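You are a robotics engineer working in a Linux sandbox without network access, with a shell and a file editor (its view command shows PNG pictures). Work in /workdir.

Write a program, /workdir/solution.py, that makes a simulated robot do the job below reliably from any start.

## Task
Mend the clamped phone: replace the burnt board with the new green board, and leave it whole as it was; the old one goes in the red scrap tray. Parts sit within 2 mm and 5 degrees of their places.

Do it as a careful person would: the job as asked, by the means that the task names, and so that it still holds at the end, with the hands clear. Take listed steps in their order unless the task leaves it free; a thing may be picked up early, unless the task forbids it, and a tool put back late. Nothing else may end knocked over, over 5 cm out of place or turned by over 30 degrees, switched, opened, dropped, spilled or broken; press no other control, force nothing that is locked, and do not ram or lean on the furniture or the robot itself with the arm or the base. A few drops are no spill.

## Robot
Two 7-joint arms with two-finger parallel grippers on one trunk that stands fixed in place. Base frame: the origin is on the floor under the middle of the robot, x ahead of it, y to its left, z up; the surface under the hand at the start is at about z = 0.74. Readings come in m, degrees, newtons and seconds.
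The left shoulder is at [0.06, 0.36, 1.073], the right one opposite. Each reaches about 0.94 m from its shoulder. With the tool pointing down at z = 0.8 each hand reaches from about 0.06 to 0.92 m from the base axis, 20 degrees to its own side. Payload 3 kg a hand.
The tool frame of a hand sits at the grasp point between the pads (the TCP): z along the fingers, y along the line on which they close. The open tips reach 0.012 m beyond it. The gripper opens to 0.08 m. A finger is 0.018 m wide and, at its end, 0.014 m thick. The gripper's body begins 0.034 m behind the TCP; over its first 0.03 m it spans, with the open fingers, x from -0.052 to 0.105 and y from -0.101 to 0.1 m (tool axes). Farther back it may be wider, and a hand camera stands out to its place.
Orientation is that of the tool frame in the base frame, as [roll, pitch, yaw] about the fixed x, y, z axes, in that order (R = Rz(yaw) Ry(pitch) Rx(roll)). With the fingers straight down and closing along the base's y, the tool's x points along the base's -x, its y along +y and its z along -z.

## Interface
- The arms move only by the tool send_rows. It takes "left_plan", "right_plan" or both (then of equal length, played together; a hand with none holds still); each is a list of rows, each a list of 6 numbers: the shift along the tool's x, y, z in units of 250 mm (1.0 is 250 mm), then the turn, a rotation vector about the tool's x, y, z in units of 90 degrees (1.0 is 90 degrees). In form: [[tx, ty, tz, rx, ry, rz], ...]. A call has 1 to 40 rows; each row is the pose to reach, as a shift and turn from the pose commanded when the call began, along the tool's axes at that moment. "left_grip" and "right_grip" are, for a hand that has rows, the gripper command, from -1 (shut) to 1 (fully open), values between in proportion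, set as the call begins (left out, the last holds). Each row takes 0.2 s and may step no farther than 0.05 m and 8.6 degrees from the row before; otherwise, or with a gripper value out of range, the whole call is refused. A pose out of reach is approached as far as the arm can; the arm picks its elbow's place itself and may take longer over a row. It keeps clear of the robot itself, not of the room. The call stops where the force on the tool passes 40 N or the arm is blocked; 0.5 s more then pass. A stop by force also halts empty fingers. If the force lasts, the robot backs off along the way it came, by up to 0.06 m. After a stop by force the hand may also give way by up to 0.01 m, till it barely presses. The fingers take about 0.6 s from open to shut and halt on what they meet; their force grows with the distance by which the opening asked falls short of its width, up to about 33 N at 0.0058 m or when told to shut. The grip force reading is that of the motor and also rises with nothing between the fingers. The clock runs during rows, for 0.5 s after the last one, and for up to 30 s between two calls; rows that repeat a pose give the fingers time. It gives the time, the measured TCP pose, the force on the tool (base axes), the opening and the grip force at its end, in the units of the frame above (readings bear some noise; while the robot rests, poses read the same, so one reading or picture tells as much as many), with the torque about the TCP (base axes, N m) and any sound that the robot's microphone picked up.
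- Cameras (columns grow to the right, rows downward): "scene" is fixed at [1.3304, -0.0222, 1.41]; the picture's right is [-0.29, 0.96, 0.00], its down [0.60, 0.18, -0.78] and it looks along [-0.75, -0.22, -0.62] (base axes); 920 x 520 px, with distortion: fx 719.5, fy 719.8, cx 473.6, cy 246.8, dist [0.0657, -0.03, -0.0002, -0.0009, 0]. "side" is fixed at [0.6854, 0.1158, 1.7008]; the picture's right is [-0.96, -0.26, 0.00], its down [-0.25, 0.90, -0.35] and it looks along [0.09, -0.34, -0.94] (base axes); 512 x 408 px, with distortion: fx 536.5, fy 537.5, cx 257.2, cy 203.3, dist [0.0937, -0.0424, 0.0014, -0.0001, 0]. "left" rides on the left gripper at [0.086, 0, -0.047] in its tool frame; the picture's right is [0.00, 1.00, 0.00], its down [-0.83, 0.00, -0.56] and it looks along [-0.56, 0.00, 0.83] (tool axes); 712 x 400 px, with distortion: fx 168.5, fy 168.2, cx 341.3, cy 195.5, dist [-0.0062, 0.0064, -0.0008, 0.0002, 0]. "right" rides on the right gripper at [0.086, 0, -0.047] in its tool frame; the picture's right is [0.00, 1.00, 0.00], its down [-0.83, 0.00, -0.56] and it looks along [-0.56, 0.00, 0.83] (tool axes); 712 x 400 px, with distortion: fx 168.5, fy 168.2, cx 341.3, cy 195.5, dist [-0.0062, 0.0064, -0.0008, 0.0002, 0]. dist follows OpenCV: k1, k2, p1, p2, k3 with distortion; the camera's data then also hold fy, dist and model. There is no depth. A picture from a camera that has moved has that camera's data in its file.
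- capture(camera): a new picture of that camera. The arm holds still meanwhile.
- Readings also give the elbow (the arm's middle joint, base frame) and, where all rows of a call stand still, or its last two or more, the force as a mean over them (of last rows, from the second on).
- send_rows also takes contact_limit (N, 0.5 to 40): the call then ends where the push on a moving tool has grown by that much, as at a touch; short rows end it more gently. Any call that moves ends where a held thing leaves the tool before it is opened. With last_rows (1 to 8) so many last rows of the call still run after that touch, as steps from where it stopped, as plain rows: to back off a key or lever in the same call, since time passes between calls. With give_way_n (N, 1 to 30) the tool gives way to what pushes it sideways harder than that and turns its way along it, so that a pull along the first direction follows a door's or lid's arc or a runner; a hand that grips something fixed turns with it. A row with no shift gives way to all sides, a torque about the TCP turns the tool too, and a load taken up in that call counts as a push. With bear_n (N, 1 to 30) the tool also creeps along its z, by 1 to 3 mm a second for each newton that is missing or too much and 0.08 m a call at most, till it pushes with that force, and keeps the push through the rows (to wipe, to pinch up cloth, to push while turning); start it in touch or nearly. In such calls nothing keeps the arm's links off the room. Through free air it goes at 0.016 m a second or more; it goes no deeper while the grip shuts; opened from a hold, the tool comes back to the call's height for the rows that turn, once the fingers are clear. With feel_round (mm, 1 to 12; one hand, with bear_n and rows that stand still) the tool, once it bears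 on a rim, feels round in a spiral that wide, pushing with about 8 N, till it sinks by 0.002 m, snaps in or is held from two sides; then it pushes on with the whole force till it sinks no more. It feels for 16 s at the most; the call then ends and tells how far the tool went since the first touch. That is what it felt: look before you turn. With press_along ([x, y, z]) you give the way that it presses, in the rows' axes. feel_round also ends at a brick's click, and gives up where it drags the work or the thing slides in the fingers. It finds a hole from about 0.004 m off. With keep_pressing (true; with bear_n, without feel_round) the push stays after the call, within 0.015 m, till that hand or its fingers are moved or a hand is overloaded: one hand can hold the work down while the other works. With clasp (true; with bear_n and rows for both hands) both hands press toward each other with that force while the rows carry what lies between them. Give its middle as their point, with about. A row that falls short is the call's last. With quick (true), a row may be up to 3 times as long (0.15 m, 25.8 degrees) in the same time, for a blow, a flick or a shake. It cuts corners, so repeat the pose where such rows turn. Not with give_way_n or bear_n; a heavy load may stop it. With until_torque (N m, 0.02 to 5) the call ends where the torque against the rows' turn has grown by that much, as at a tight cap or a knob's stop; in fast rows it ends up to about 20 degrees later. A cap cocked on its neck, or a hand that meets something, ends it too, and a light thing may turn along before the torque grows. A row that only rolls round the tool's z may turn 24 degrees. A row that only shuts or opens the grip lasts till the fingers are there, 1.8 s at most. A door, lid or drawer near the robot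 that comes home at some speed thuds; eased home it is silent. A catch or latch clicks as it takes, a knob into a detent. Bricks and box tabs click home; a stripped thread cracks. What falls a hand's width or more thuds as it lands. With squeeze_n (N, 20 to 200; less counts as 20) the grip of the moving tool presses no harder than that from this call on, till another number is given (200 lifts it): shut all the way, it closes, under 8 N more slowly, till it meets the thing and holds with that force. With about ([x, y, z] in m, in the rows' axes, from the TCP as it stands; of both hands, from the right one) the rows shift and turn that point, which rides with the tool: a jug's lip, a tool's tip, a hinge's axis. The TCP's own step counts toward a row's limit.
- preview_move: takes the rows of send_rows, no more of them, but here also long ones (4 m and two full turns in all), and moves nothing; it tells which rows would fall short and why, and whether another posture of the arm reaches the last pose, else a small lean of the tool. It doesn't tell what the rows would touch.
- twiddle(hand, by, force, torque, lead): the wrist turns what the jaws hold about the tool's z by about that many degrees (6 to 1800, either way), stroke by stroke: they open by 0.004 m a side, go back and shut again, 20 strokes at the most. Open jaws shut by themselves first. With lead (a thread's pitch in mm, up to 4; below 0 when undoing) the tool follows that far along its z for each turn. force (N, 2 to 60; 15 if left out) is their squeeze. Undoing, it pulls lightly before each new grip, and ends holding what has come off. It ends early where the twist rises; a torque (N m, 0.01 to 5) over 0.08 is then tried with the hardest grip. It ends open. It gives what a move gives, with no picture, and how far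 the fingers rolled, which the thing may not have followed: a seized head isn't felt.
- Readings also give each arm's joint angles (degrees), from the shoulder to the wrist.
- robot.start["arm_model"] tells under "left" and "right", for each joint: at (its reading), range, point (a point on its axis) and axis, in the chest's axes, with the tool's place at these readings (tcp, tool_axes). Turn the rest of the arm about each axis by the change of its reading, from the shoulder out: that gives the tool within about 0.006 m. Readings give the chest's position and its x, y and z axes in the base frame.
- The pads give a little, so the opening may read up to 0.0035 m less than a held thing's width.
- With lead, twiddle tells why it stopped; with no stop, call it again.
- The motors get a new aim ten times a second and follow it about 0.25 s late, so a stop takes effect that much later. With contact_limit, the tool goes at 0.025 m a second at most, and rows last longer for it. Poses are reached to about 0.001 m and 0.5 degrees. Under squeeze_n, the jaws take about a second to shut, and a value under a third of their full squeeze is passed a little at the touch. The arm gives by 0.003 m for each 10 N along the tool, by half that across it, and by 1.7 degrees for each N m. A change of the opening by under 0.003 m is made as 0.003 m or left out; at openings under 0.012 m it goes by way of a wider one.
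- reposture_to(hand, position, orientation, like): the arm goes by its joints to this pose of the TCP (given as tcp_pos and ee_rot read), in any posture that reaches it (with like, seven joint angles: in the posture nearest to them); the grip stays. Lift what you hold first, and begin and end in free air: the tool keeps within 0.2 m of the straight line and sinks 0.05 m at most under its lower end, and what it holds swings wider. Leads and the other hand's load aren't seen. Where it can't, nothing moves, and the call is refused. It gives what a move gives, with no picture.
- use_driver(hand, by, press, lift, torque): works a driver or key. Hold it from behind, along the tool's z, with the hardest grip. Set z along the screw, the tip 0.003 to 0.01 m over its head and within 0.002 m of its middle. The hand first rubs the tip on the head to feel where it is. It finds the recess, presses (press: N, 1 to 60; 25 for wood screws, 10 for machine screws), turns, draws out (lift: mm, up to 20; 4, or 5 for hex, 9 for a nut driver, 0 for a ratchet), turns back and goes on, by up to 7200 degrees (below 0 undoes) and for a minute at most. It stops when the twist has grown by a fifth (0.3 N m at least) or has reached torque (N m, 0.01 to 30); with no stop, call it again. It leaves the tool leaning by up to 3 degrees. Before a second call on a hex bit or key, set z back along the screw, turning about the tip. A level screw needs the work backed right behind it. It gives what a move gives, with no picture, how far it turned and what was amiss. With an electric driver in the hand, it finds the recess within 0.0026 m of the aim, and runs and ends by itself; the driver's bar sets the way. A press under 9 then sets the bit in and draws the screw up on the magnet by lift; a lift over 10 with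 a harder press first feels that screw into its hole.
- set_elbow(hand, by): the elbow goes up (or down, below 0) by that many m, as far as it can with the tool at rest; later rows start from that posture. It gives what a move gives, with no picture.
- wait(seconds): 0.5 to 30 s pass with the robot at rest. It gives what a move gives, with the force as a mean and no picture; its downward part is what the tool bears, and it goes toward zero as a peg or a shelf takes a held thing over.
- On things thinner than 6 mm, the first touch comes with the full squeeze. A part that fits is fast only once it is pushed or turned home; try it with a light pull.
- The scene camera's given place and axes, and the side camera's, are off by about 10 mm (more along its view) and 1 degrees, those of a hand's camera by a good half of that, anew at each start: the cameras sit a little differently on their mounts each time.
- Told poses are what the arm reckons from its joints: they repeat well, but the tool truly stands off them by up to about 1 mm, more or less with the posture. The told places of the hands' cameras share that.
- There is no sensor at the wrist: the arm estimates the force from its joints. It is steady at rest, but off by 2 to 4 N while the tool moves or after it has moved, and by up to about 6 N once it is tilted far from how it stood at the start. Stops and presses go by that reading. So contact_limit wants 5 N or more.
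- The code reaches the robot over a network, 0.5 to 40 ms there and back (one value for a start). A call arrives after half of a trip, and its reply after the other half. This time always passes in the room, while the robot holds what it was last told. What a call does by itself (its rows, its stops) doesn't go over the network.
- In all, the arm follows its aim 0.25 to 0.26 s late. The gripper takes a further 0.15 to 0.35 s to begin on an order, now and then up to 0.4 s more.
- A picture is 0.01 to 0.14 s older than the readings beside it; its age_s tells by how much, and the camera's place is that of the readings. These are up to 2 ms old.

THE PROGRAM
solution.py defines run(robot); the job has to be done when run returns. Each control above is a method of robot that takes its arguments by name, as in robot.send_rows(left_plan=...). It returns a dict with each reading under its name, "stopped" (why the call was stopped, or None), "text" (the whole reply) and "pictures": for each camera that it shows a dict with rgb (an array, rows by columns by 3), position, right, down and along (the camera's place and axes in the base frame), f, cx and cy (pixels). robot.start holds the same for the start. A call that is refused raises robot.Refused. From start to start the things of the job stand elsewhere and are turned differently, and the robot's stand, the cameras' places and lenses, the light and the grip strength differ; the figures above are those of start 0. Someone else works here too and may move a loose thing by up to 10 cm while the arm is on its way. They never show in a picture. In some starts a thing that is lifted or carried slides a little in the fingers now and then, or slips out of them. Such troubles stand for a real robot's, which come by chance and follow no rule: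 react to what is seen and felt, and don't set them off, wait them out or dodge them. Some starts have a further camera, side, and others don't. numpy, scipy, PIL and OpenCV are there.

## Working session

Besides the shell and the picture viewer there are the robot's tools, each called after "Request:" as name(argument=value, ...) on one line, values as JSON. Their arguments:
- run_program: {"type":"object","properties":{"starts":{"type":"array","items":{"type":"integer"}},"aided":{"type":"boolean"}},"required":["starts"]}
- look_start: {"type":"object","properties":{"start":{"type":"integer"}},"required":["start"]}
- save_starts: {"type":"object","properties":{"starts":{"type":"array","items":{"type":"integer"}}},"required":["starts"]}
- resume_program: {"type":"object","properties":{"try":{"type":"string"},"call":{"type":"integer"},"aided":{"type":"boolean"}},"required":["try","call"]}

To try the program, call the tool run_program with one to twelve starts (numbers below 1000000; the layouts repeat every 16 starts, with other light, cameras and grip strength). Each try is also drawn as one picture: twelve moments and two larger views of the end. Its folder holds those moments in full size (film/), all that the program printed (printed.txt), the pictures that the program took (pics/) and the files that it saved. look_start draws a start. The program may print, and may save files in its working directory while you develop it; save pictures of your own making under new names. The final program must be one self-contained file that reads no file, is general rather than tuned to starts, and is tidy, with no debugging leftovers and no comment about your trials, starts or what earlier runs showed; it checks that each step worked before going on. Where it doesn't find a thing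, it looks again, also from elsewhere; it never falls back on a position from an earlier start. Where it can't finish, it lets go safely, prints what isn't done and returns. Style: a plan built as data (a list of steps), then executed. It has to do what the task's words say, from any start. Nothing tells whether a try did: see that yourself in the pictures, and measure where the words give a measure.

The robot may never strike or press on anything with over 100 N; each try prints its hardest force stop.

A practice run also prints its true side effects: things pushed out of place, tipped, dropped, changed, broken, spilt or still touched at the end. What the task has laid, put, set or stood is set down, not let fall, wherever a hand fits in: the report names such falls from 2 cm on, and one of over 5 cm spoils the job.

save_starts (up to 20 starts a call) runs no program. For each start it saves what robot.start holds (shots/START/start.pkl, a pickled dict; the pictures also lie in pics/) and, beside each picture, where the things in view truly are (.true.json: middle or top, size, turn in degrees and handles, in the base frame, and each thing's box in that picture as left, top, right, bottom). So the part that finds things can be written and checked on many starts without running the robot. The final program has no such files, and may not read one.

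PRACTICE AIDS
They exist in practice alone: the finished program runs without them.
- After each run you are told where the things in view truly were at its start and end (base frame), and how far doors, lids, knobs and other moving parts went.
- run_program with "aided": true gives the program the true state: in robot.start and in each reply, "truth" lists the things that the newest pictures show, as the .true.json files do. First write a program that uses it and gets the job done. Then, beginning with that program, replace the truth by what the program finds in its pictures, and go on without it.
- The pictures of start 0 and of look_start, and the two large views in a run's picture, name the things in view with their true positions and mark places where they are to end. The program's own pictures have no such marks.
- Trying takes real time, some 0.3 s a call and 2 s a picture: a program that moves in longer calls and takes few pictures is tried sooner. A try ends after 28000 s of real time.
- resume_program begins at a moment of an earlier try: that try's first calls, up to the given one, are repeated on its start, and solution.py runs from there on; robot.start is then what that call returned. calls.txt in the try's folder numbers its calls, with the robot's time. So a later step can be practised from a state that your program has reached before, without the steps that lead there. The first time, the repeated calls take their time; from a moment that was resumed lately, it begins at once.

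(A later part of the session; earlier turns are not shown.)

```bash
cd /workdir && cat src/g_bench.py src/h_sight.py
```

```text
# ------------------------------------------------------------------ what stands where

TABLE = 0.74


class Bench:
    """The vice's pose and those of the loose things, as last seen."""

    def __init__(self, vice):
        self.vice, self.where = vice, {}

    def seat(self, part):
        return self.vice @ part.seat

    def seated(self, part, pose=None, proud=0.0):
        """Whether no corner of the part is off its place in the phone, or more than proud above it."""
        pose = self.where.get(part) if pose is None else pose
        if pose is None:
            return False
        off = place_points(inverse(self.seat(part)) @ pose, part.underside) - part.underside
        return abs(off[:, :2]).max() < 1.8 * MM and off[:, 2].max() < 1.7 * MM + proud and off[:, 2].min() > -2.5 * MM

    def solids(self, skip=()):
        """What may hide a thing from the camera."""
        solids = [block(self.vice, *corners) for corners in VICE_BODY]
        for thing, pose in self.where.items():
            if thing not in skip:
                solids += [block(pose, *wall) for wall in TRAY_WALLS] if thing is TRAY else [thing.solid(pose)]
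        return solids

    def ground(self, points, skip=(), margin=0.0):
        """The height of whatever lies under each point, things being taken as wider by margin."""
        fixed = [VICE.solid(self.vice), block(self.vice @ LEAFLET[0], *LEAFLET[1])]
        fixed += [block(self.vice, *corners) for corners in [MAT] + PINS + PADS]
        height = np.full(points.shape[:-1], self.vice[2, 3] + MAT[4] * MM)
        for solid in fixed + self.solids(skip):
            enter, leave = crossing(solid, points, UP, margin)
            height = np.where(enter < leave, np.maximum(height, points[..., 2] + leave), height)
        return height

    def gap(self, tool, points, skip=(), margin=0.0):
        """How far points that ride with the tool are above what lies under them."""
        placed = place_points(tool, points)
        return float((placed[:, 2] - self.ground(placed, skip, margin)).min())

    def above(self, tool, points, clearance):
        """The tool's pose, raised where need be to clear everything, also a loose thing that has been moved."""
        placed = place_points(tool, points)
        ground = np.maximum(self.ground(placed, margin=0.012), self.vice[2, 3] + TRAY.size[2] * MM)
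        return raised(tool, max(0.0, clearance - (placed[:, 2] - ground).min()))

    def route(self, start, goal, points, clearance):
        """Poses from above start to above goal that keep the points just clear of everything."""
        count = max(1, math.ceil(distance(start, goal) / 0.02), math.ceil(angle(start, goal) / 6))
        poses = [self.above(between(start, goal, k / count), points, clearance) for k in range(count + 1)]
        heights = np.array([pose[2, 3] for pose in poses])
        heights = np.minimum(np.maximum.accumulate(heights), np.maximum.accumulate(heights[::-1])[::-1])
        return [at_height(pose, z) for pose, z in zip(poses, heights)]

    def free_spots(self, part):
        """Level places with room for the part and for the fingers beside it, the nearest to its seat first."""
        length, width, _ = part.size
        room = lattice(-length / 2 - 6, length / 2 + 6, -width / 2 - 25, width / 2 + 25, 0, 2.9)
        rim = room[(abs(room[:, 0]) > length / 2 * MM) | (abs(room[:, 1]) > (width / 2 + 23) * MM)]
        room = np.vstack([rim, part.underside])
        places = sorted(lattice(-300, 300, -400, 400, 0, 10), key=lambda place: np.linalg.norm(place - part.seat[:3, 3]))
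        for place in places:
            spot = self.vice @ shift(*place)
            if self.ground(spot[None, :3, 3], [part])[0] > self.vice[2, 3] + MM:
                continue
            ground = self.ground(place_points(spot, room), [part])
            if np.ptp(ground) < MM:
                yield at_height(spot, ground.mean())


# ------------------------------------------------------------------ finding and measuring things

AROUND = range(0, 360, 10)
SURE = 0.5


def lying(thing, face):
    """The pose of a thing whose sketch lies at face."""
    return face @ shift(z=-thing.face * MM)


def find_phone(view, near, radius, turns):
    """The phone's pose by one picture of a camera that may be a centimetre or two off its told place."""
    planes = [raised(near, (PHONE.face + z) * MM) for z in (-16, -8, 0, 8, 16)]
    results = []
    for likeness, face in search(PHONE.sketch, view, planes, radius, turns, keep=2):
        cover, _ = fit(COVER.drawing, lying(COVER, face), [view], spread(5, 5, 8, 1, 1, 4), (6, 4, 2.5))
        results.append(fit(PHONE.drawing, cover @ inverse(COVER.seat), [view], spread(5, 5, 5, 2, 2, 3), (1.5,) * 3))
    return max(results, key=lambda result: result[1])


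def calibrate(views, sightings, height=None):
    """Sets the camera's seat so that its sightings of the phone agree, and gives the phone's pose.

    Pictures from above can't tell the camera's height from the phone's, so the latter may be given.
    """
    marks = box(-0.045, 0.045, -0.02, 0.02, PHONE.face * MM, PHONE.face * MM)
    first = level(sightings[0][:3, 3], heading(sightings[0]))
    first = first if height is None else at_height(first, height)
    leeway = spread(30, 30, 30 if height is None else 0.01, 0.03, 0.03, 10)
    pixels = [view.project(place_points(pose, marks)) for view, pose in zip(views, sightings)]

    def misses(step):
        points = place_points(first @ nudge(step[:6]), marks)
        return np.concatenate([(view.project(points, view.told @ nudge(step[6:])) - seen).ravel()
                               for view, seen in zip(views, pixels)] + [0.3 * step / np.r_[leeway, MOUNT]])

    step = least_squares(misses, np.zeros(12), x_scale=MM, loss="soft_l1").x
    views[0].camera.mount = nudge(step[6:])
    return fit(PHONE.drawing, first @ nudge(step[:6]), views, leeway, (1.5,) * 3, calibrate=True)


def measure(bench, thing, guess, views, reaches=(5, 3, 2, 1.5)):
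    """Fits a thing near guess; one that lies almost level is taken as level."""
    solids = bench.solids([thing]) if thing is not TRAY else []
    solids = [solid for solid in solids if thing is not COVER or solid[0][2, 3] > guess[2, 3] + 0.012]
    pose, score = fit(thing.drawing, guess, views, spread(6, 6, 6, 8, 8, 8), reaches, solids)
    if tilt(pose) < (5 if thing is TRAY else 2):
        pose, score = fit(thing.drawing, level(pose[:3, 3], heading(pose)), views, LYING, (1.5, 1.5), solids)
    return pose, score


def hunt(bench, thing, view, centre, radius):
    """The best match for a thing around centre, at any height at which it may have come to lie, with its score."""
    planes = [level((*centre[:2], bench.vice[2, 3] + (thing.face + z) * MM), 0) for z in (-8, 0, 9, 20, 32, 42)]
    results = [measure(bench, thing, lying(thing, face), [view], (6, 5, 3, 2, 1.5))
               for likeness, face in search(thing.sketch, view, planes, radius, AROUND, keep=5) if likeness > 0.5]
    return max(results, key=lambda result: result[1], default=(None, 0.0))


def in_hand(part, hold, view):
    """The part's pose in the tool's frame, looked for at hold and where it may have slid to, with its score."""
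    drawing, leeway, best = part.drawing.moved(hold), spread(6, 1.5, 6, 0.5, 8, 0.5), (None, -1.0)
    for down, pitch in product((0, 4, 8, 12), (0, -7, 7)):
        guess = view.tool @ shift(z=down * MM) @ turn("y", pitch)
        best = max(best, fit(drawing, guess, [view], leeway, (4, 2.5, 1.5, 1.5)), key=lambda result: result[1])
        if best[1] > 0.68:
            break
    return inverse(view.tool) @ best[0] @ hold, best[1]
```

```bash
cd /workdir && cat src/i_job.py
```

```text
# ------------------------------------------------------------------ the work

def hold_for(part, x=0.0, higher=0.0):
    """The part's pose in the tool's frame when it is taken squarely by its long sides."""
    return inverse(shift(x * MM, 0, (part.grip + higher + TIP) * MM) @ OVER)


class Job:
    def __init__(self, robot):
        self.robot = robot
        self.arm = self.bench = self.part = self.hold = self.view = None
        self.latched = True

    # -------------------------------------------------------------- getting about

    def outline(self, opening):
        points = [BODY, fingers(opening), fingers(self.arm.opening)]
        if self.part:
            points.append(place_points(self.hold, self.part.underside))
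        return np.vstack(points)

    def travel(self, goal, opening=None, clearance=0.012):
        """Goes to the goal or, if it lies low, to above it."""
        points = self.outline(opening or self.arm.opening)
        route = self.bench.route(self.arm.aim, goal, points, clearance)
        if distance(self.arm.aim, route[0]) > 0.004:
            self.arm.move(route[0])
        self.arm.move(*route, opening=opening)

    def look_at(self, place, back=0.03, height=0.055):
        tool = level(place, heading(self.bench.vice)) @ shift(-back, 0, height) @ OVER
        self.travel(self.arm.drawn_in(tool))
        self.view = self.arm.look()
        return self.view

    # -------------------------------------------------------------- taking stock

    def find_phone_from_afar(self):
        results = []
        for name in ("scene", "side"):
            if name in self.robot.start["pictures"]:
                picture = self.robot.capture(camera=name)["pictures"][name]
                plane = shift(0.6, 0, TABLE + 0.05)
                results += search(PHONE.sketch, View(picture, Camera(picture)), [plane], 0.45, AROUND, keep=1)
                likeness, face = max(results, key=lambda result: result[0])
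                if likeness > 0.8:
                    break
        if likeness < 0.6:
            raise Setback("the phone is not in view")
        return lying(PHONE, face)

    def survey(self):
        phone = self.find_phone_from_afar()
        hand, other = ("right", "left") if phone[1, 3] < 0 else ("left", "right")
        if self.arm is None:
            idle, self.arm = Arm(self.robot, other), Arm(self.robot, hand)
            idle.move(frame(idle.aim[:3, :3], (*(SHOULDERS[other] + (0.35, 0)), idle.aim[2, 3])), pace=0.04)
        arm, views, sightings = self.arm, [], []
        arm.camera.mount = np.eye(4)

        def sight(tool, radius, turns):
            arm.move(arm.drawn_in(tool, 0.77), opening=0.03)
            views.append(arm.look())
            pose, score = find_phone(views[-1], phone, radius, turns)
            if score < SURE:
                raise Setback("the phone is not where it seemed to be")
            sightings.append(pose)

        sight(arm.drawn_in(phone @ shift(-0.02, 0, 0.18) @ OVER, arm.stretch(phone) - 0.1), 0.07, range(-20, 21, 5))
        phone = level(sightings[0][:3, 3], heading(sightings[0]))
        for degrees in (0, 60, 120, 180):
            sight(phone @ shift(z=0.125) @ turn("z", degrees) @ OVER, 0.035, (-4, 0, 4))
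        arm.move(arm.drawn_in(phone @ shift(z=0.125) @ turn("z", 90) @ OVER, 0.77))
        phone, score = calibrate(views, sightings)

        touch = phone @ shift(-0.02, 0, (PHONE.face + TIP) * MM) @ OVER
        arm.move(raised(touch, 0.07))
        arm.move(raised(touch, 0.025))
        if not arm.push(raised(touch, -0.025), contact_limit=6) or abs(arm.pose[2, 3] - touch[2, 3]) > 0.023:
            raise Setback("the fingers did not meet the cover")
        height = arm.pose[2, 3] - (PHONE.face + TIP) * MM
        sightings = [fit(PHONE.drawing, phone, [view], FREE, (1.5, 1.5))[0] for view in views]
        phone, score = calibrate(views, sightings, height)
        arm.move(raised(arm.aim, 0.02))
        for back in (0.04, 0.0):
            arm.move(phone @ shift(-back, 0, 0.085) @ OVER)
            views.append(arm.look())
        phone, score = fit(PHONE.drawing, phone, views, FIXED_HEIGHT, (2.5, 1.5, 1.5), calibrate=True)
        if score < SURE:
            raise Setback("the pictures of the phone do not agree")

        self.bench = Bench(level(phone[:3, 3], heading(phone)))
        self.bench.where = {part: self.bench.seat(part) for part in (BURNT, SCREEN, KEYPAD, COVER)}
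        for thing in (TRAY, NEW):
            pose, score = hunt(self.bench, thing, views[0], views[0].tool[:3, 3], 0.2)
            self.bench.where[thing] = pose if score > SURE else self.seek(thing)

    def check_vice(self, view):
        solids = self.bench.solids() + ([self.part.solid(view.tool @ self.hold)] if self.part else [])
        vice, score = fit(VICE.drawing, self.bench.vice, [view], FIXED_HEIGHT, (4, 2.5, 1.5, 1.5), solids)
        if score > SURE:
            step = vice @ inverse(self.bench.vice)
            for part in PARTS:
                if self.bench.seated(part):
                    self.bench.where[part] = step @ self.bench.where[part]
            self.bench.vice = vice

    def locate(self, thing):
        """Looks closely at a thing where it was last seen, or else searches for it."""
        guess = self.bench.where.get(thing)
        if guess is not None:
            view = self.look_at(guess[:3, 3])
            if distance(guess, self.bench.vice) < 0.08:
                self.check_vice(view)
            pose, score = measure(self.bench, thing, self.bench.where[thing], [view])
        if guess is None or score < SURE:
            pose = self.seek(thing)
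        self.bench.where[thing] = pose
        return pose

    def seek(self, thing):
        last = self.bench.where.pop(thing, self.bench.vice)
        for x, y, height in ((0, 0, 0.12), (0, 0.1, 0.16), (0.12, 0.1, 0.16), (0, -0.1, 0.16), (0, 0.25, 0.2)):
            centre = at_height(level(last[:3, 3], heading(self.bench.vice)), self.bench.vice[2, 3]) @ shift(x, y, 0)
            far = self.look_at(centre[:3, 3], 0.0, height)
            pose, score = hunt(self.bench, thing, far, centre[:3, 3], 0.17)
            if score > 0.35:
                pose, score = measure(self.bench, thing, pose, [far, self.look_at(pose[:3, 3])])
                if score > SURE:
                    return pose
        raise Setback(f"the {thing.name} is not to be seen")

    # -------------------------------------------------------------- handling

    def choose_grasp(self, part, pose):
        options = []
        for flip, x, room, higher in product((0, 180), (0, 8, -8, 16, -16), (7, 4, 2.5), (0, 0.6)):
            hold = turn("z", flip) @ hold_for(part, x, higher)
            tool, opening = pose @ inverse(hold), (part.size[1] + 2 * room) * MM
            tips = np.vstack([fingers(opening), fingers((part.size[1] + 4) * MM)])
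            if self.bench.gap(tool, tips, [part], MM) > -0.9 * MM and self.bench.gap(tool, BODY, [part]) > 0.5 * MM:
                options.append((angle(tool, self.bench.vice @ OVER) / 20 + abs(x) / 4 + (7 - room) + higher, hold, opening))
        for _, hold, opening in sorted(options, key=lambda option: option[0])[:60:3]:
            tool = pose @ inverse(hold)
            if self.arm.reaches(raised(tool, 0.04), tool):
                return hold, opening
        raise Setback(f"the fingers can't get at the {part.name}")

    def take(self, part):
        arm, bench = self.arm, self.bench
        pose, first = bench.where[part], self.view
        hold, opening = self.choose_grasp(part, pose)
        self.travel(pose @ inverse(hold), opening, 0.007)
        view = arm.look()
        checked, score = measure(bench, part, pose, [view], (2.5, 1.5))
        if score < 0.35 or distance(checked, pose) > 0.004:
            raise Setback(f"the {part.name} has moved")
        pose, _ = measure(bench, part, pose, [first, view], (1.5, 1.5))
        if bench.seated(part, pose):
            pose = level((*pose[:2, 3], bench.seat(part)[2, 3]), heading(pose))
        tool = pose @ inverse(hold)
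        on_floor = bench.gap(tool, fingers(opening), [part]) < 1.6 * MM and not bench.seated(part, pose)
        arm.move(tool @ shift(z=-0.008), pace=0.015)
        arm.push(tool @ shift(z=1.5 * MM * on_floor), contact_limit=10)
        if difference(tool, arm.pose)[2] < -0.002:
            arm.move(arm.aim @ shift(z=-0.015))
            raise Setback(f"the fingers met something beside the {part.name}")
        if on_floor:
            arm.push(at_height(tool, arm.pose[2, 3] + 0.2 * MM))
        arm.grip(0)
        if abs(arm.opening / MM - part.size[1] + 1) > 2.5:
            arm.grip(opening)
            arm.move(arm.aim @ shift(z=-0.015))
            raise Setback(f"the fingers missed the {part.name}")
        hold = inverse(arm.pose) @ pose
        hold[1, 3] = 0
        self.part, self.hold = part, hold
        if part is COVER and self.latched:
            self.unlatch()
        del bench.where[part]
        arm.move(raised(arm.aim, 0.012), pace=0.003)
        self.travel(arm.aim, clearance=0.014)
        self.check_hold()

    def unlatch(self):
        """Rocks the cover under a light pull, which frees it without lifting the vice."""
        start = self.arm.aim
        for pull, degrees in ((3, 1), (3, 2), (4, 3), (5, 4), (6, 5), (7, 6)):
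            for way in (1, -1):
                self.arm.push(raised(start, pull * MM) @ turn("y", way * degrees))
                if "pop" in self.arm.heard:
                    self.latched = False
                    self.arm.push(raised(start, pull * MM))
                    return
        self.arm.push(start)
        self.release()
        raise Setback("the cover's catch holds")

    def check_hold(self):
        """Makes sure that the part is still in the fingers and notes how it sits there."""
        part = self.part
        if self.arm.opening < (part.size[1] - 4) * MM:
            self.part = None
            raise Setback(f"the {part.name} has slipped out of the fingers")
        self.view = self.arm.look()
        hold, score = in_hand(part, self.hold, self.view)
        moved = place_points(hold, part.underside) - place_points(self.hold, part.underside)
        if score > 0.4 and np.linalg.norm(moved, axis=1).max() > 2.2 * MM:
            self.hold = hold

    def carry(self, pose, clearance=0.014):
        """Brings the held part over a pose."""
        self.travel(pose @ inverse(self.hold), clearance=clearance)
        self.check_hold()

    def release(self, room=4.0):
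        arm, part = self.arm, self.part
        self.bench.where[part] = arm.pose @ self.hold
        arm.push(at_height(arm.aim, arm.pose[2, 3]))
        arm.grip((part.size[1] + 2 * room) * MM)
        self.part = None
        arm.move(raised(arm.aim, 0.016), pace=0.008)

    def set_down(self):
        part, arm = self.part, self.arm
        for spot in self.bench.free_spots(part):
            tool = spot @ inverse(self.hold)
            if arm.stretch(tool) < 0.74 and self.bench.gap(tool, BODY, margin=0.006) > 0.003:
                break
        else:
            raise Setback(f"there is no room for the {part.name}")
        self.carry(spot)
        tool = spot @ inverse(self.hold)
        arm.move(raised(tool, 0.02), pace=0.015)
        arm.push(raised(tool, -0.002), contact_limit=10)
        if arm.pose[2, 3] > tool[2, 3] + 0.003:
            raise Setback(f"something lies where the {part.name} should go")
        self.release()
        return spot

    def insert(self):
        part, arm = self.part, self.arm
        self.carry(self.bench.seat(part))
        self.check_vice(self.view)
        tool = self.bench.seat(part) @ inverse(self.hold)
        arm.move(self.bench.above(tool, place_points(self.hold, part.underside), 0.003), pace=0.006)
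        arm.push(raised(tool, -0.002), pace=0.002, contact_limit=20)
        proud = (2.3 if part is COVER else 1.2) * MM
        for radius in (1.5, 2.5):
            if arm.pose[2, 3] - tool[2, 3] > proud:
                spiral = [shift(*(radius * MM * k / 16 * np.array([math.cos(k * np.pi / 4), math.sin(k * np.pi / 4)])))
                          @ arm.aim for k in range(1, 17)]
                arm.play(spiral + [arm.aim] * 2)
        self.release()

    # -------------------------------------------------------------- the steps

    def lay_aside(self, part):
        if not self.part:
            self.locate(part)
            self.take(part)
        spot = self.set_down()
        if distance(self.locate(part), spot) > 0.01:
            raise Setback(f"the {part.name} does not lie where it was put")

    def in_tray(self, pose):
        local = inverse(self.bench.where[TRAY]) @ pose
        corners = abs(place_points(local, BURNT.underside))
        return corners[:, 0].max() < 0.074 and corners[:, 1].max() < 0.037 and corners[:, 2].max() < 0.012

    def scrap(self, part):
        arm, bench = self.arm, self.bench
        if not self.part:
            if self.in_tray(self.locate(part)):
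                return
            self.take(part)

        def bed():
            tray = bench.where[TRAY] @ shift(z=0.004)
            return min((tray, tray @ turn("z", 180)), key=lambda pose: angle(pose, arm.aim @ self.hold))

        self.carry(bed())
        tray, score = fit(TRAY.drawing, bench.where[TRAY], [self.view], FIXED_HEIGHT, solids=[part.solid(arm.pose @ self.hold)])
        if score < SURE:
            self.locate(TRAY)
            raise Setback("the tray has moved")
        bench.where[TRAY] = tray
        tool = bed() @ inverse(self.hold)
        tool = raised(tool, 1.5 * MM - bench.gap(tool, self.outline(arm.opening + 0.006), margin=0.002))
        arm.move(at_height(tool, arm.aim[2, 3]))
        arm.push(tool, contact_limit=10)
        self.release(2.5)
        bench.where[part] = bed_pose = at_height(bench.where[part], tray[2, 3] + 0.004)
        if not self.in_tray(self.locate(part)):
            raise Setback(f"the {part.name} is not in the tray")

    def install(self, part):
        proud = 1.2 * MM if part is COVER else 0.0
        if not self.part:
            if self.bench.seated(part, self.locate(part), proud):
                return
            self.take(part)
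        self.insert()
        if not self.bench.seated(part, self.locate(part), proud):
            raise Setback(f"the {part.name} is not in its seat")

    def press_home(self, part):
        arm = self.arm
        tool = self.bench.seat(part) @ shift(-0.004, 0, (part.size[2] + TIP) * MM) @ OVER
        self.travel(tool, 0.038, 0.006)
        arm.move(raised(tool, 0.005))
        rest = arm.force
        arm.push(raised(tool, -0.002))
        while "snap" not in arm.heard and arm.force[2] - rest[2] < 42 and arm.aim[2, 3] > tool[2, 3] - 0.03:
            sideways = (arm.force - rest)[:2] * 0.15 * MM
            if arm.push(shift(*sideways, -0.002) @ arm.aim):
                break
        snapped = "snap" in arm.heard
        arm.move(raised(tool, 0.015), pace=0.008)
        if not snapped:
            raise Setback("the cover has not snapped in")
        self.latched = True
        self.locate(part)

    def withdraw(self):
        self.arm.move(raised(self.arm.aim, 0.05))
        self.arm.move(self.arm.drawn_in(raised(self.arm.aim, 0.08), 0.55))

    def regroup(self):
        """Gets the hand free after a setback."""
        arm = self.arm
        if self.part and arm.opening < (self.part.size[1] - 4) * MM:
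            self.part = None
        if self.bench:
            arm.halted = False
            self.travel(arm.aim)


@dataclass
class Step:
    title: str
    action: object
    part: Thing = None


PLAN = [
    Step("find the phone, the new board and the tray", Job.survey),
    Step("take the cover off", Job.lay_aside, COVER),
    Step("take the keypad out", Job.lay_aside, KEYPAD),
    Step("take the screen out", Job.lay_aside, SCREEN),
    Step("put the burnt board in the scrap tray", Job.scrap, BURNT),
    Step("fit the new board", Job.install, NEW),
    Step("fit the screen", Job.install, SCREEN),
    Step("fit the keypad", Job.install, KEYPAD),
    Step("put the cover on", Job.install, COVER),
    Step("press the cover home", Job.press_home, COVER),
    Step("take the hand away", Job.withdraw),
]
ATTEMPTS = 5


def carry_out(job, step):
    for attempt in range(ATTEMPTS):
        try:
            if attempt:
                job.regroup()
            step.action(job, *([step.part] if step.part else []))
            print(f"Done: {step.title}")
            return True
        except (Setback, job.robot.Refused) as setback:
            print(f"Setback ({step.title}): {setback}")
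    return False


def run(robot):
    job = Job(robot)
    for number, step in enumerate(PLAN):
        if not carry_out(job, step):
            print("Not done: " + "; ".join(left.title for left in PLAN[number:]))
            return
```

```bash
cd /workdir && cat dev/hook.py dev/v.py dev/mont.py
```

```text
# ---- dev instrumentation
import builtins, pickle, traceback, time as _time
_log = open('log.txt', 'w'); _S = dict(n=0, job=None, truth=None, t=0, calls=0)
def print(*a):
    builtins.print(*a, file=_log, flush=True)
    if str(a[0]).startswith(('Setback', 'Not done', 'CRASH')): builtins.print(str(a[0])[:110])
def _v(a, b):
    d = difference(a, b); return ' '.join(f'{x:.1f}' for x in np.r_[d[:3] * 1000, np.degrees(d[3:])])
def _p(p): return 'None' if p is None else f'[{p[0,3]*1000:.1f} {p[1,3]*1000:.1f} {p[2,3]*1000:.1f} h{heading(p):.1f} t{tilt(p):.1f}]'
_NAMES = {'front cover': 'front cover', 'keypad': 'keypad', 'screen': 'small screen', 'burnt board': 'burnt board', 'new board': 'new green board', 'scrap tray': 'red scrap tray'}
def _truth(thing):
    for t in _S['truth'] or []:
        if t['name'] == _NAMES[thing.name]: return f"TRUE {t['centre']} foot {t['foot_top_z']} h{(t['yaw']+90)%360-180:.0f} t{t['tilt']}"
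    return ''
class _Robot:
    def __init__(s, r): s.r = r; s.start = r.start; s.Refused = r.Refused
    def __getattr__(s, name):
        def call(**kw):
            reply = getattr(s.r, name)(**kw); _S['calls'] += 1
            if name == 'capture': _S['truth'] = reply.get('truth')
            _S['t'] = reply.get('time', _S['t'])
            return reply
        return call
def _wrap(owner, name, after):
    old = owner[name] if isinstance(owner, dict) else getattr(owner, name)
    def new(*a, **k):
        r = old(*a, **k); after(r, *a, **k); return r
    if isinstance(owner, dict): owner[name] = new
    else: setattr(owner, name, new)
def _look(v, arm):
    _S['n'] += 1; job = _S['job']; v.name = f"v{_S['n']:03d}"
    st = dict(picture=v.picture, tool=v.tool, opening=v.opening, mount=arm.camera.mount, grey=arm.camera.grey, truth=_S['truth'],
              part=job.part and job.part.name, hold=job.hold, vice=job.bench and job.bench.vice,
              where=job.bench and {k.name: p for k, p in job.bench.where.items()})
    pickle.dump(st, open(v.name + '.pkl', 'wb')); print(f"  look {v.name} call {_S['calls']} t {_S['t']}", _p(v.tool))
_wrap(Arm, 'look', _look)
_wrap(Arm, 'play', lambda r, arm, poses, opening=None, **k: print(f"    play {len(poses)} to", _p(poses[-1]), 'e', _v(poses[-1], arm.pose), 'F', arm.force, 'w', arm.opening, r or '', arm.heard))
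_g = globals()
_wrap(_g, 'find_phone', lambda r, *a: print('  find_phone', _p(r[0]), round(r[1], 2)))
_wrap(_g, 'calibrate', lambda r, views, *a: print('  calibrate', _p(r[0]), round(r[1], 2), 'mount', _v(np.eye(4), views[0].camera.mount)))
_wrap(_g, 'in_hand', lambda r, part, hold, view: print('  in_hand', part.name, _v(hold, r[0]), round(r[1], 2), _p(view.tool @ r[0]), _truth(part)))
_wrap(_g, 'hunt', lambda r, bench, thing, *a: print('  hunt', thing.name, _p(r[0]), round(r[1], 2), _truth(thing)))
_wrap(_g, 'measure', lambda r, bench, thing, guess, views, *a: print('   measure', thing.name, len(views), _p(r[0]), round(r[1], 2), 'seat', _v(bench.seat(thing), r[0]) if distance(bench.seat(thing), r[0]) < .02 else '', _truth(thing)))
_wrap(Job, 'check_vice', lambda r, job, view: print('  vice', _p(job.bench.vice)))
_wrap(Job, '__init__', lambda r, job, robot: _S.update(job=job))
_run = run
def run(robot):
    t = _time.time()
    try: _run(_Robot(robot))
    except Exception: print('CRASH ' + traceback.format_exc()[-100:]); print(traceback.format_exc())
    print('real', round(_time.time() - t), 'cpu', round(_time.process_time()))
import pickle, glob, json, sys, os
for _f in sorted(glob.glob('/workdir/src/[a-e]_*.py')): exec(open(_f).read())
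np.set_printoptions(suppress=True,precision=2,linewidth=150)
def loadv(f,cam):
    d=pickle.load(open(f,'rb')); v=View(d,cam,frame(d['R'],d['tcp']),d['w']); v.name=os.path.basename(f)[:-4]; v.truth=d.get('truth'); return v
def startcam(n,c='right'):
    return Camera(pickle.load(open(f'/workdir/shots/{n}/start.pkl','rb'))['pictures'][c])
def show(p): return f'{p[:3,3]*1000} h{heading(p):.2f} t{tilt(p):.2f}'
def panel(v,pose,hx=68,hy=32,res=0.1,z=0,drawing=None):
    X,Y=np.meshgrid(np.arange(-hx,hx,res),np.arange(hy,-hy,-res))
    uv=v.project(place_points(pose,np.stack([X,Y,np.full_like(X,z)],-1)*MM)).astype(np.float32)
    im=cv2.remap(v.rgb,uv,None,cv2.INTER_CUBIC); im=np.ascontiguousarray((np.clip(im/1.7,0,1)**0.8*255).astype(np.uint8)[:,:,::-1])
    for k in range(-300,301,10):
        x=int(round((k+hx)/res)); y=int(round((hy-k)/res))
        cv2.putText(im,str(k),(x-10,14),0,0.4,(0,255,255),1); cv2.putText(im,str(k),(2,y+4),0,0.4,(0,255,255),1)
        for j in range(-300,301,10): cv2.circle(im,(x,int(round((hy-j)/res))),1,(0,0,255),-1)
    return im
def cam0():
    cam=startcam(0); cam.mount=np.load('/workdir/dev/mount0.npy'); return cam
def k0(cam,pat): return [loadv(f,cam) for f in sorted(glob.glob('/workdir/runs/012_start0/k_'+pat+'.pkl'))]
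def measure(name,outline,z,ch,look,pose,vs,when=FACE,reach=3,freez=True):
    off=0;dz=0
    out=[]
    for fz in ((False,True) if freez else (False,)):
      off=0;dz=0
      for it in range(4):
        def E(o,d): return edges((outline[0]+o*outline[1],outline[1]),z+d,ch,look,when)
        A=[];b=[];w=[]
        for v in vs:
            m=match(v,E(off,dz),pose,reach if it<2 else 1.5)
            if not m: continue
            r=m.misses(pose,v.camera.mount); p0=m.edges.point.copy()
            m.edges.point=p0+m.edges.out*1e-4; r1=m.misses(pose,v.camera.mount)
            m.edges.point=p0+UP*1e-4; r2=m.misses(pose,v.camera.mount)
            A.append(np.c_[r1-r,r2-r]*10); b.append(r); w.append(m.strength)
        if not A: print(name,'unseen'); return
        A=np.vstack(A);b=np.concatenate(b);w=np.concatenate(w); x=np.zeros(2)
        for k in range(5):
            ww=w/(1+((b+A@x)/(1.0 if it<2 else .5))**2); x=-np.linalg.solve(A.T@(ww[:,None]*A)+np.diag([1e-3,0.3 if fz else 1e9]),A.T@(ww*b))
        off+=x[0];dz+=x[1]
      base=np.mean(np.einsum('ij,ij->i',outline[0],outline[1]))
      out.append(f'at {base+off:6.2f} z {z+dz:6.2f} rms {np.sqrt((w*(b+A@x)**2).sum()/(w.sum()+1e-9)):.2f} s {w.mean():.2f} n {len(w)}')
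    print(f'{name:14s}',' | '.join(out))
def mrect(name,x0,x1,h,z,ch,look,pose,vs,c=3,**kw):
    measure(name+' x0',line((x0,-h+c),(x0,h-c),(-1,0)),z,ch,look,pose,vs,**kw)
    measure(name+' x1',line((x1,-h+c),(x1,h-c),(1,0)),z,ch,look,pose,vs,**kw)
    measure(name+' y',joined([line((x0+c,s*h),(x1-c,s*h),(0,s)) for s in (-1,1)]),z,ch,look,pose,vs,**kw)
def overlay(v,items,crop=None,sc=2):
    im=cv2.resize((np.clip(v.rgb/1.7,0,1)**0.8*255).astype(np.uint8)[:,:,::-1],None,fx=sc,fy=sc,interpolation=cv2.INTER_CUBIC)
    for drawing,pose,*sol in items:
        m=match(v,drawing,pose,1.5,*sol)
        if not m: continue
        px=v.project(place_points(pose,m.edges.point)); r=m.misses(pose,v.camera.mount)
        for p,e,s in zip(px,r,m.strength):
            cv2.circle(im,tuple(np.round(((p+.5)*sc-.5)*4).astype(int)),4,(0,255,0) if s>.5 and abs(e)<.8 else (0,0,255),-1,cv2.LINE_AA,2)
    if crop: im=im[crop[1]*sc:crop[3]*sc,crop[0]*sc:crop[2]*sc]
    im=np.ascontiguousarray(im); cv2.putText(im,getattr(v,'name',''),(4,14),0,.5,(0,255,255),1); return im
def grid(ims,cols,out='/workdir/v.png'):
    ims=list(ims)
    while len(ims)%cols: ims.append(np.zeros_like(ims[0]))
    cv2.imwrite(out,np.vstack([np.hstack(ims[i:i+cols]) for i in range(0,len(ims),cols)]))
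def dstr(a,b):
    d=difference(a,b); return ' '.join(f'{x:5.1f}' for x in np.r_[d[:3]*1000,np.degrees(d[3:])])
RUNS={**{n:f'/workdir/runs/007_start{n}' for n in (1,2,3,4)},**{n:f'/workdir/runs/008_start{n}' for n in (5,6,7,8,9,10,11,12,13,14,15)}}
for _f in sorted(glob.glob('/workdir/src/[f-h]_*.py')): exec(open(_f).read().replace('def measure(','def measure_('))
THINGS={t.name:t for t in PARTS+(TRAY,)}
def lv(run,n):
    d=pickle.load(open(glob.glob(f'/workdir/runs/{run}*/v{n:03d}.pkl')[0],'rb')); cam=Camera.__new__(Camera); cam.mount=d['mount']; cam.grey=d['grey']
    v=View(d['picture'],cam,d['tool'],d['opening']); v.name=f'{run} v{n}'; v.d=d; v.truth=d['truth']
    if d['vice'] is not None:
        v.bench=Bench(d['vice']); v.bench.where={THINGS[k]:p for k,p in d['where'].items()}
    return v
import sys, cv2, numpy as np
# mont.py out cols scale x0 y0 x1 y1 files...
out=sys.argv[1]; cols=int(sys.argv[2]); sc=float(sys.argv[3]); x0,y0,x1,y1=map(int,sys.argv[4:8])
ims=[]
for f in sys.argv[8:]:
    im=cv2.imread(f)[y0:y1,x0:x1]
    im=cv2.resize(im,None,fx=sc,fy=sc,interpolation=cv2.INTER_CUBIC if sc>1 else cv2.INTER_AREA)
    cv2.putText(im,f.split('/')[-1][:-4],(5,20),0,0.6,(0,255,255),2); ims.append(im)
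while len(ims)%cols: ims.append(np.zeros_like(ims[0]))
cv2.imwrite(out,np.vstack([np.hstack(ims[i:i+cols]) for i in range(0,len(ims),cols)]))
```

```bash
cd /workdir && ls runs | tail -20; ls runs/015_start5 | head -30; grep -n "left the tool\|slid\|Setback" runs/015_start*/log.txt | cut -c1-220 | head -60
```

```text
008_start18
008_start5
008_start6
008_start7
008_start8
008_start9
009_start18
010_start18
011_start0
012_start0
013_start0
014_start9
015_start10
015_start11
015_start13
015_start15
015_start2
015_start5
015_start6
015_start7
calls.txt
film
film.png
log.txt
pics
printed.txt
solution.py
v001.pkl
v002.pkl
v003.pkl
v004.pkl
v005.pkl
v006.pkl
v007.pkl
v008.pkl
v009.pkl
v010.pkl
v011.pkl
v012.pkl
v013.pkl
v014.pkl
v015.pkl
v016.pkl
v017.pkl
v018.pkl
v019.pkl
v020.pkl
v021.pkl
v022.pkl
v023.pkl
runs/015_start10/log.txt:261:    play 7 to [696.6 7.4 766.7 h89.7 t180.0] e 0.1 0.0 -0.2 0.1 -0.0 -0.2 F [-0.7  1.4 -0.5] w 0.0412 stopped in row 7 (right hand): the held thing left the tool; the commanded pose is now th
runs/015_start10/log.txt:262:Setback (put the cover on): the arm stopped: stopped in row 7 (right hand): the held thing left the tool; the commanded pose is now the measured one
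runs/015_start11/log.txt:148:    play 14 to [631.4 -202.0 794.1 h89.9 t179.9] e 0.0 0.3 -0.2 0.1 -0.1 0.3 F [-0.6  0.2  0.3] w 0.0074 stopped in row 13 (right hand): the held thing left the tool; the commanded pose is no
runs/015_start11/log.txt:149:Setback (put the burnt board in the scrap tray): the arm stopped: stopped in row 13 (right hand): the held thing left the tool; the commanded pose is now the measured one
runs/015_start11/log.txt:200:Setback (fit the new board): the fingers can't get at the new board
runs/015_start11/log.txt:205:Setback (fit the new board): the fingers can't get at the new board
runs/015_start11/log.txt:210:Setback (fit the new board): the fingers can't get at the new board
runs/015_start11/log.txt:215:Setback (fit the new board): the fingers can't get at the new board
runs/015_start11/log.txt:220:Setback (fit the new board): the fingers can't get at the new board
runs/015_start13/log.txt:90:    play 10 to [725.8 -111.4 798.2 h90.0 t179.9] e 0.5 -0.0 -0.1 -0.2 -0.0 0.4 F [-0.2 -1.6  2. ] w 0.0348 stopped in row 10 (right hand): the held thing left the tool; the commanded pose is n
runs/015_start13/log.txt:91:Setback (take the keypad out): the arm stopped: stopped in row 10 (right hand): the held thing left the tool; the commanded pose is now the measured one
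runs/015_start13/log.txt:193:    play 7 to [714.2 -202.1 780.7 h89.8 t180.0] e -0.2 0.1 -0.7 -0.0 -0.0 -0.1 F [-1.3 -1.3 -2. ] w 0.0327 stopped in row 7 (right hand): the held thing left the tool; the commanded pose is n
runs/015_start13/log.txt:194:Setback (fit the new board): the arm stopped: stopped in row 7 (right hand): the held thing left the tool; the commanded pose is now the measured one
runs/015_start5/log.txt:173:    play 10 to [836.2 -202.9 815.1 h90.1 t179.9] e -0.6 -0.1 0.2 0.0 -0.2 0.1 F [0.2 1.3 0.4] w 0.0 stopped in row 9 (right hand): the held thing left the tool; the commanded pose is now the m
runs/015_start5/log.txt:174:Setback (fit the new board): the arm stopped: stopped in row 9 (right hand): the held thing left the tool; the commanded pose is now the measured one
runs/015_start5/log.txt:228:Setback (fit the new board): the new board is not to be seen
runs/015_start5/log.txt:282:Setback (fit the new board): the new board is not to be seen
runs/015_start5/log.txt:336:Setback (fit the new board): the new board is not to be seen
runs/015_start5/log.txt:390:Setback (fit the new board): the new board is not to be seen
runs/015_start6/log.txt:174:    play 10 to [835.8 -203.8 815.0 h89.4 t180.0] e -0.0 -47.6 -0.5 0.2 -0.2 -0.1 F [-1.3 -0.2  1.2] w 0.0232 stopped in row 6 (right hand): the held thing left the tool; the commanded pose is 
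runs/015_start6/log.txt:175:Setback (fit the new board): the arm stopped: stopped in row 6 (right hand): the held thing left the tool; the commanded pose is now the measured one
runs/015_start6/log.txt:188:Setback (fit the new board): the fingers can't get at the new board
runs/015_start6/log.txt:193:Setback (fit the new board): the fingers can't get at the new board
runs/015_start6/log.txt:198:Setback (fit the new board): the fingers can't get at the new board
runs/015_start6/log.txt:203:Setback (fit the new board): the fingers can't get at the new board
```

View /workdir/start0/pics/000_side.png

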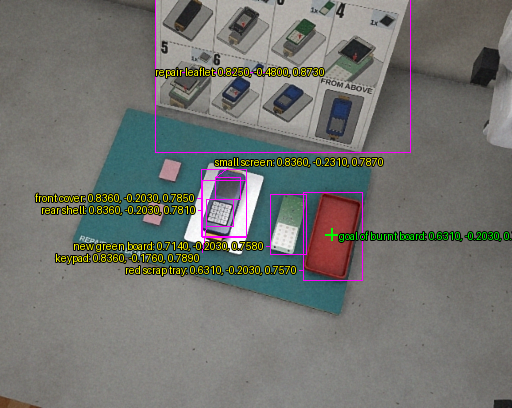

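View /workdir/start0/pics/000_scene.png

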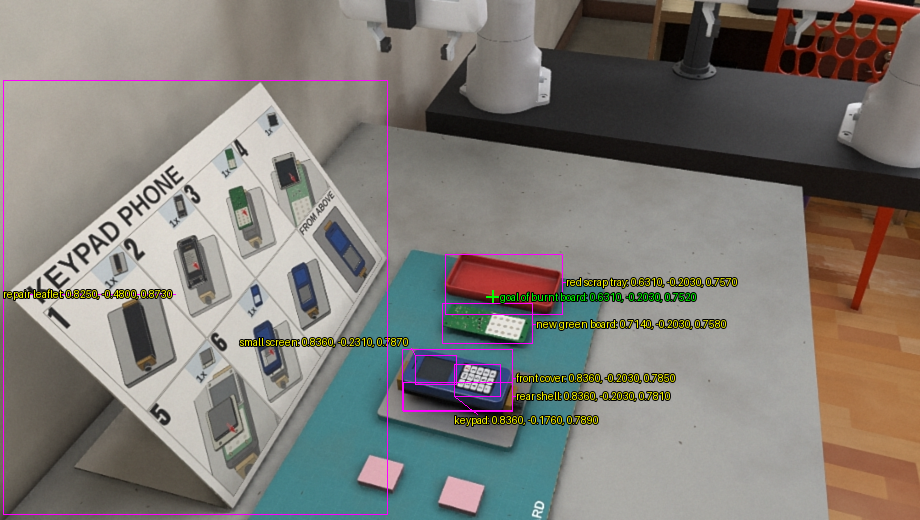

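```bash
cd /workdir && ls runs/012_start0/ | tr '\n' ' '; cat shots/4/pics/*side*.true.json | head -50; ls shots/4 shots/4/pics
```

```text
calls.txt film film.png k_burnt_27.pkl k_burnt_27.png k_burnt_28.pkl k_burnt_28.png k_burnt_29.pkl k_burnt_29.png k_burnt_30.pkl k_burnt_30.png k_cover_13.pkl k_cover_13.png k_cover_14.pkl k_cover_14.png k_cover_15.pkl k_cover_15.png k_cover_16.pkl k_cover_16.png k_keypad_23.pkl k_keypad_23.png k_keypad_24.pkl k_keypad_24.png k_keypad_25.pkl k_keypad_25.png k_keypad_26.pkl k_keypad_26.png k_new_09.pkl k_new_09.png k_new_10.pkl k_new_10.png k_new_11.pkl k_new_11.png k_new_12.pkl k_new_12.png k_open_17.pkl k_open_17.png k_open_18.pkl k_open_18.png k_open_19.pkl k_open_19.png k_open_20.pkl k_open_20.png k_open_21.pkl k_open_21.png k_open_22.pkl k_open_22.png k_pad.pkl k_pad.png k_phone_00.pkl k_phone_00.png k_phone_01.pkl k_phone_01.png k_phone_02.pkl k_phone_02.png k_phone_03.pkl k_phone_03.png k_phone_04.pkl k_phone_04.png k_phone_05.pkl k_phone_05.png k_phone_06.pkl k_phone_06.png k_phone_07.pkl k_phone_07.png k_phone_08.pkl k_phone_08.png k_screen.pkl k_screen.png k_shell_31.pkl k_shell_31.png k_shell_32.pkl k_shell_32.png k_shell_33.pkl k_shell_33.png k_shell_34.pkl k_shell_34.png k_shell_35.pkl k_shell_35.png k_shell_36.pkl k_shell_36.png log.txt pics printed.txt solution.py u_burnt.pkl u_burnt.png u_cover.pkl u_cover.png u_keypad.pkl u_keypad.png u_new.pkl u_new.png u_screen.pkl u_screen.png {"time_s": 0.0, "things": [{"name": "new green board", "centre": [0.714, -0.203, 0.758], "size": [0.044, 0.11, 0.003], "yaw": -180.0, "tilt": 0, "foot_top_z": [0.756, 0.759], "box": [265, 218, 318, 270]}, {"name": "small screen", "centre": [0.836, -0.231, 0.787], "size": [0.046, 0.053, 0.004], "yaw": -180.0, "tilt": 0, "foot_top_z": [0.785,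 0.789], "box": [245, 176, 270, 199]}, {"name": "keypad", "centre": [0.836, -0.175, 0.789], "size": [0.046, 0.054, 0.007], "yaw": -180.0, "tilt": 0, "foot_top_z": [0.785, 0.792], "box": [225, 191, 254, 218]}, {"name": "rear shell", "centre": [0.836, -0.203, 0.781], "size": [0.052, 0.12, 0.015], "yaw": -180.0, "tilt": 0, "foot_top_z": [0.774, 0.789], "box": [219, 189, 277, 226]}, {"name": "front cover", "centre": [0.836, -0.203, 0.785], "size": [0.052, 0.12, 0.013], "yaw": -180.0, "tilt": 0, "foot_top_z": [0.778, 0.791], "box": [219, 170, 277, 226]}, {"name": "scrap", "top": [0.618, -0.197, 0.752], "size": [0.07, 0.144], "yaw": -170.0}, {"name": "red scrap tray", "centre": [0.618, -0.197, 0.757], "size": [0.076, 0.15, 0.018], "yaw": -170.0, "tilt": 0, "foot_top_z": [0.748, 0.766], "box": [290, 238, 364, 324]}]}shots/4:
pics
start.pkl

shots/4/pics:
000_left.json
000_left.png
000_left.true.json
000_right.json
000_right.png
000_right.true.json
000_scene.json
000_scene.png
000_scene.true.json
000_side.json
000_side.png
000_side.true.json
```

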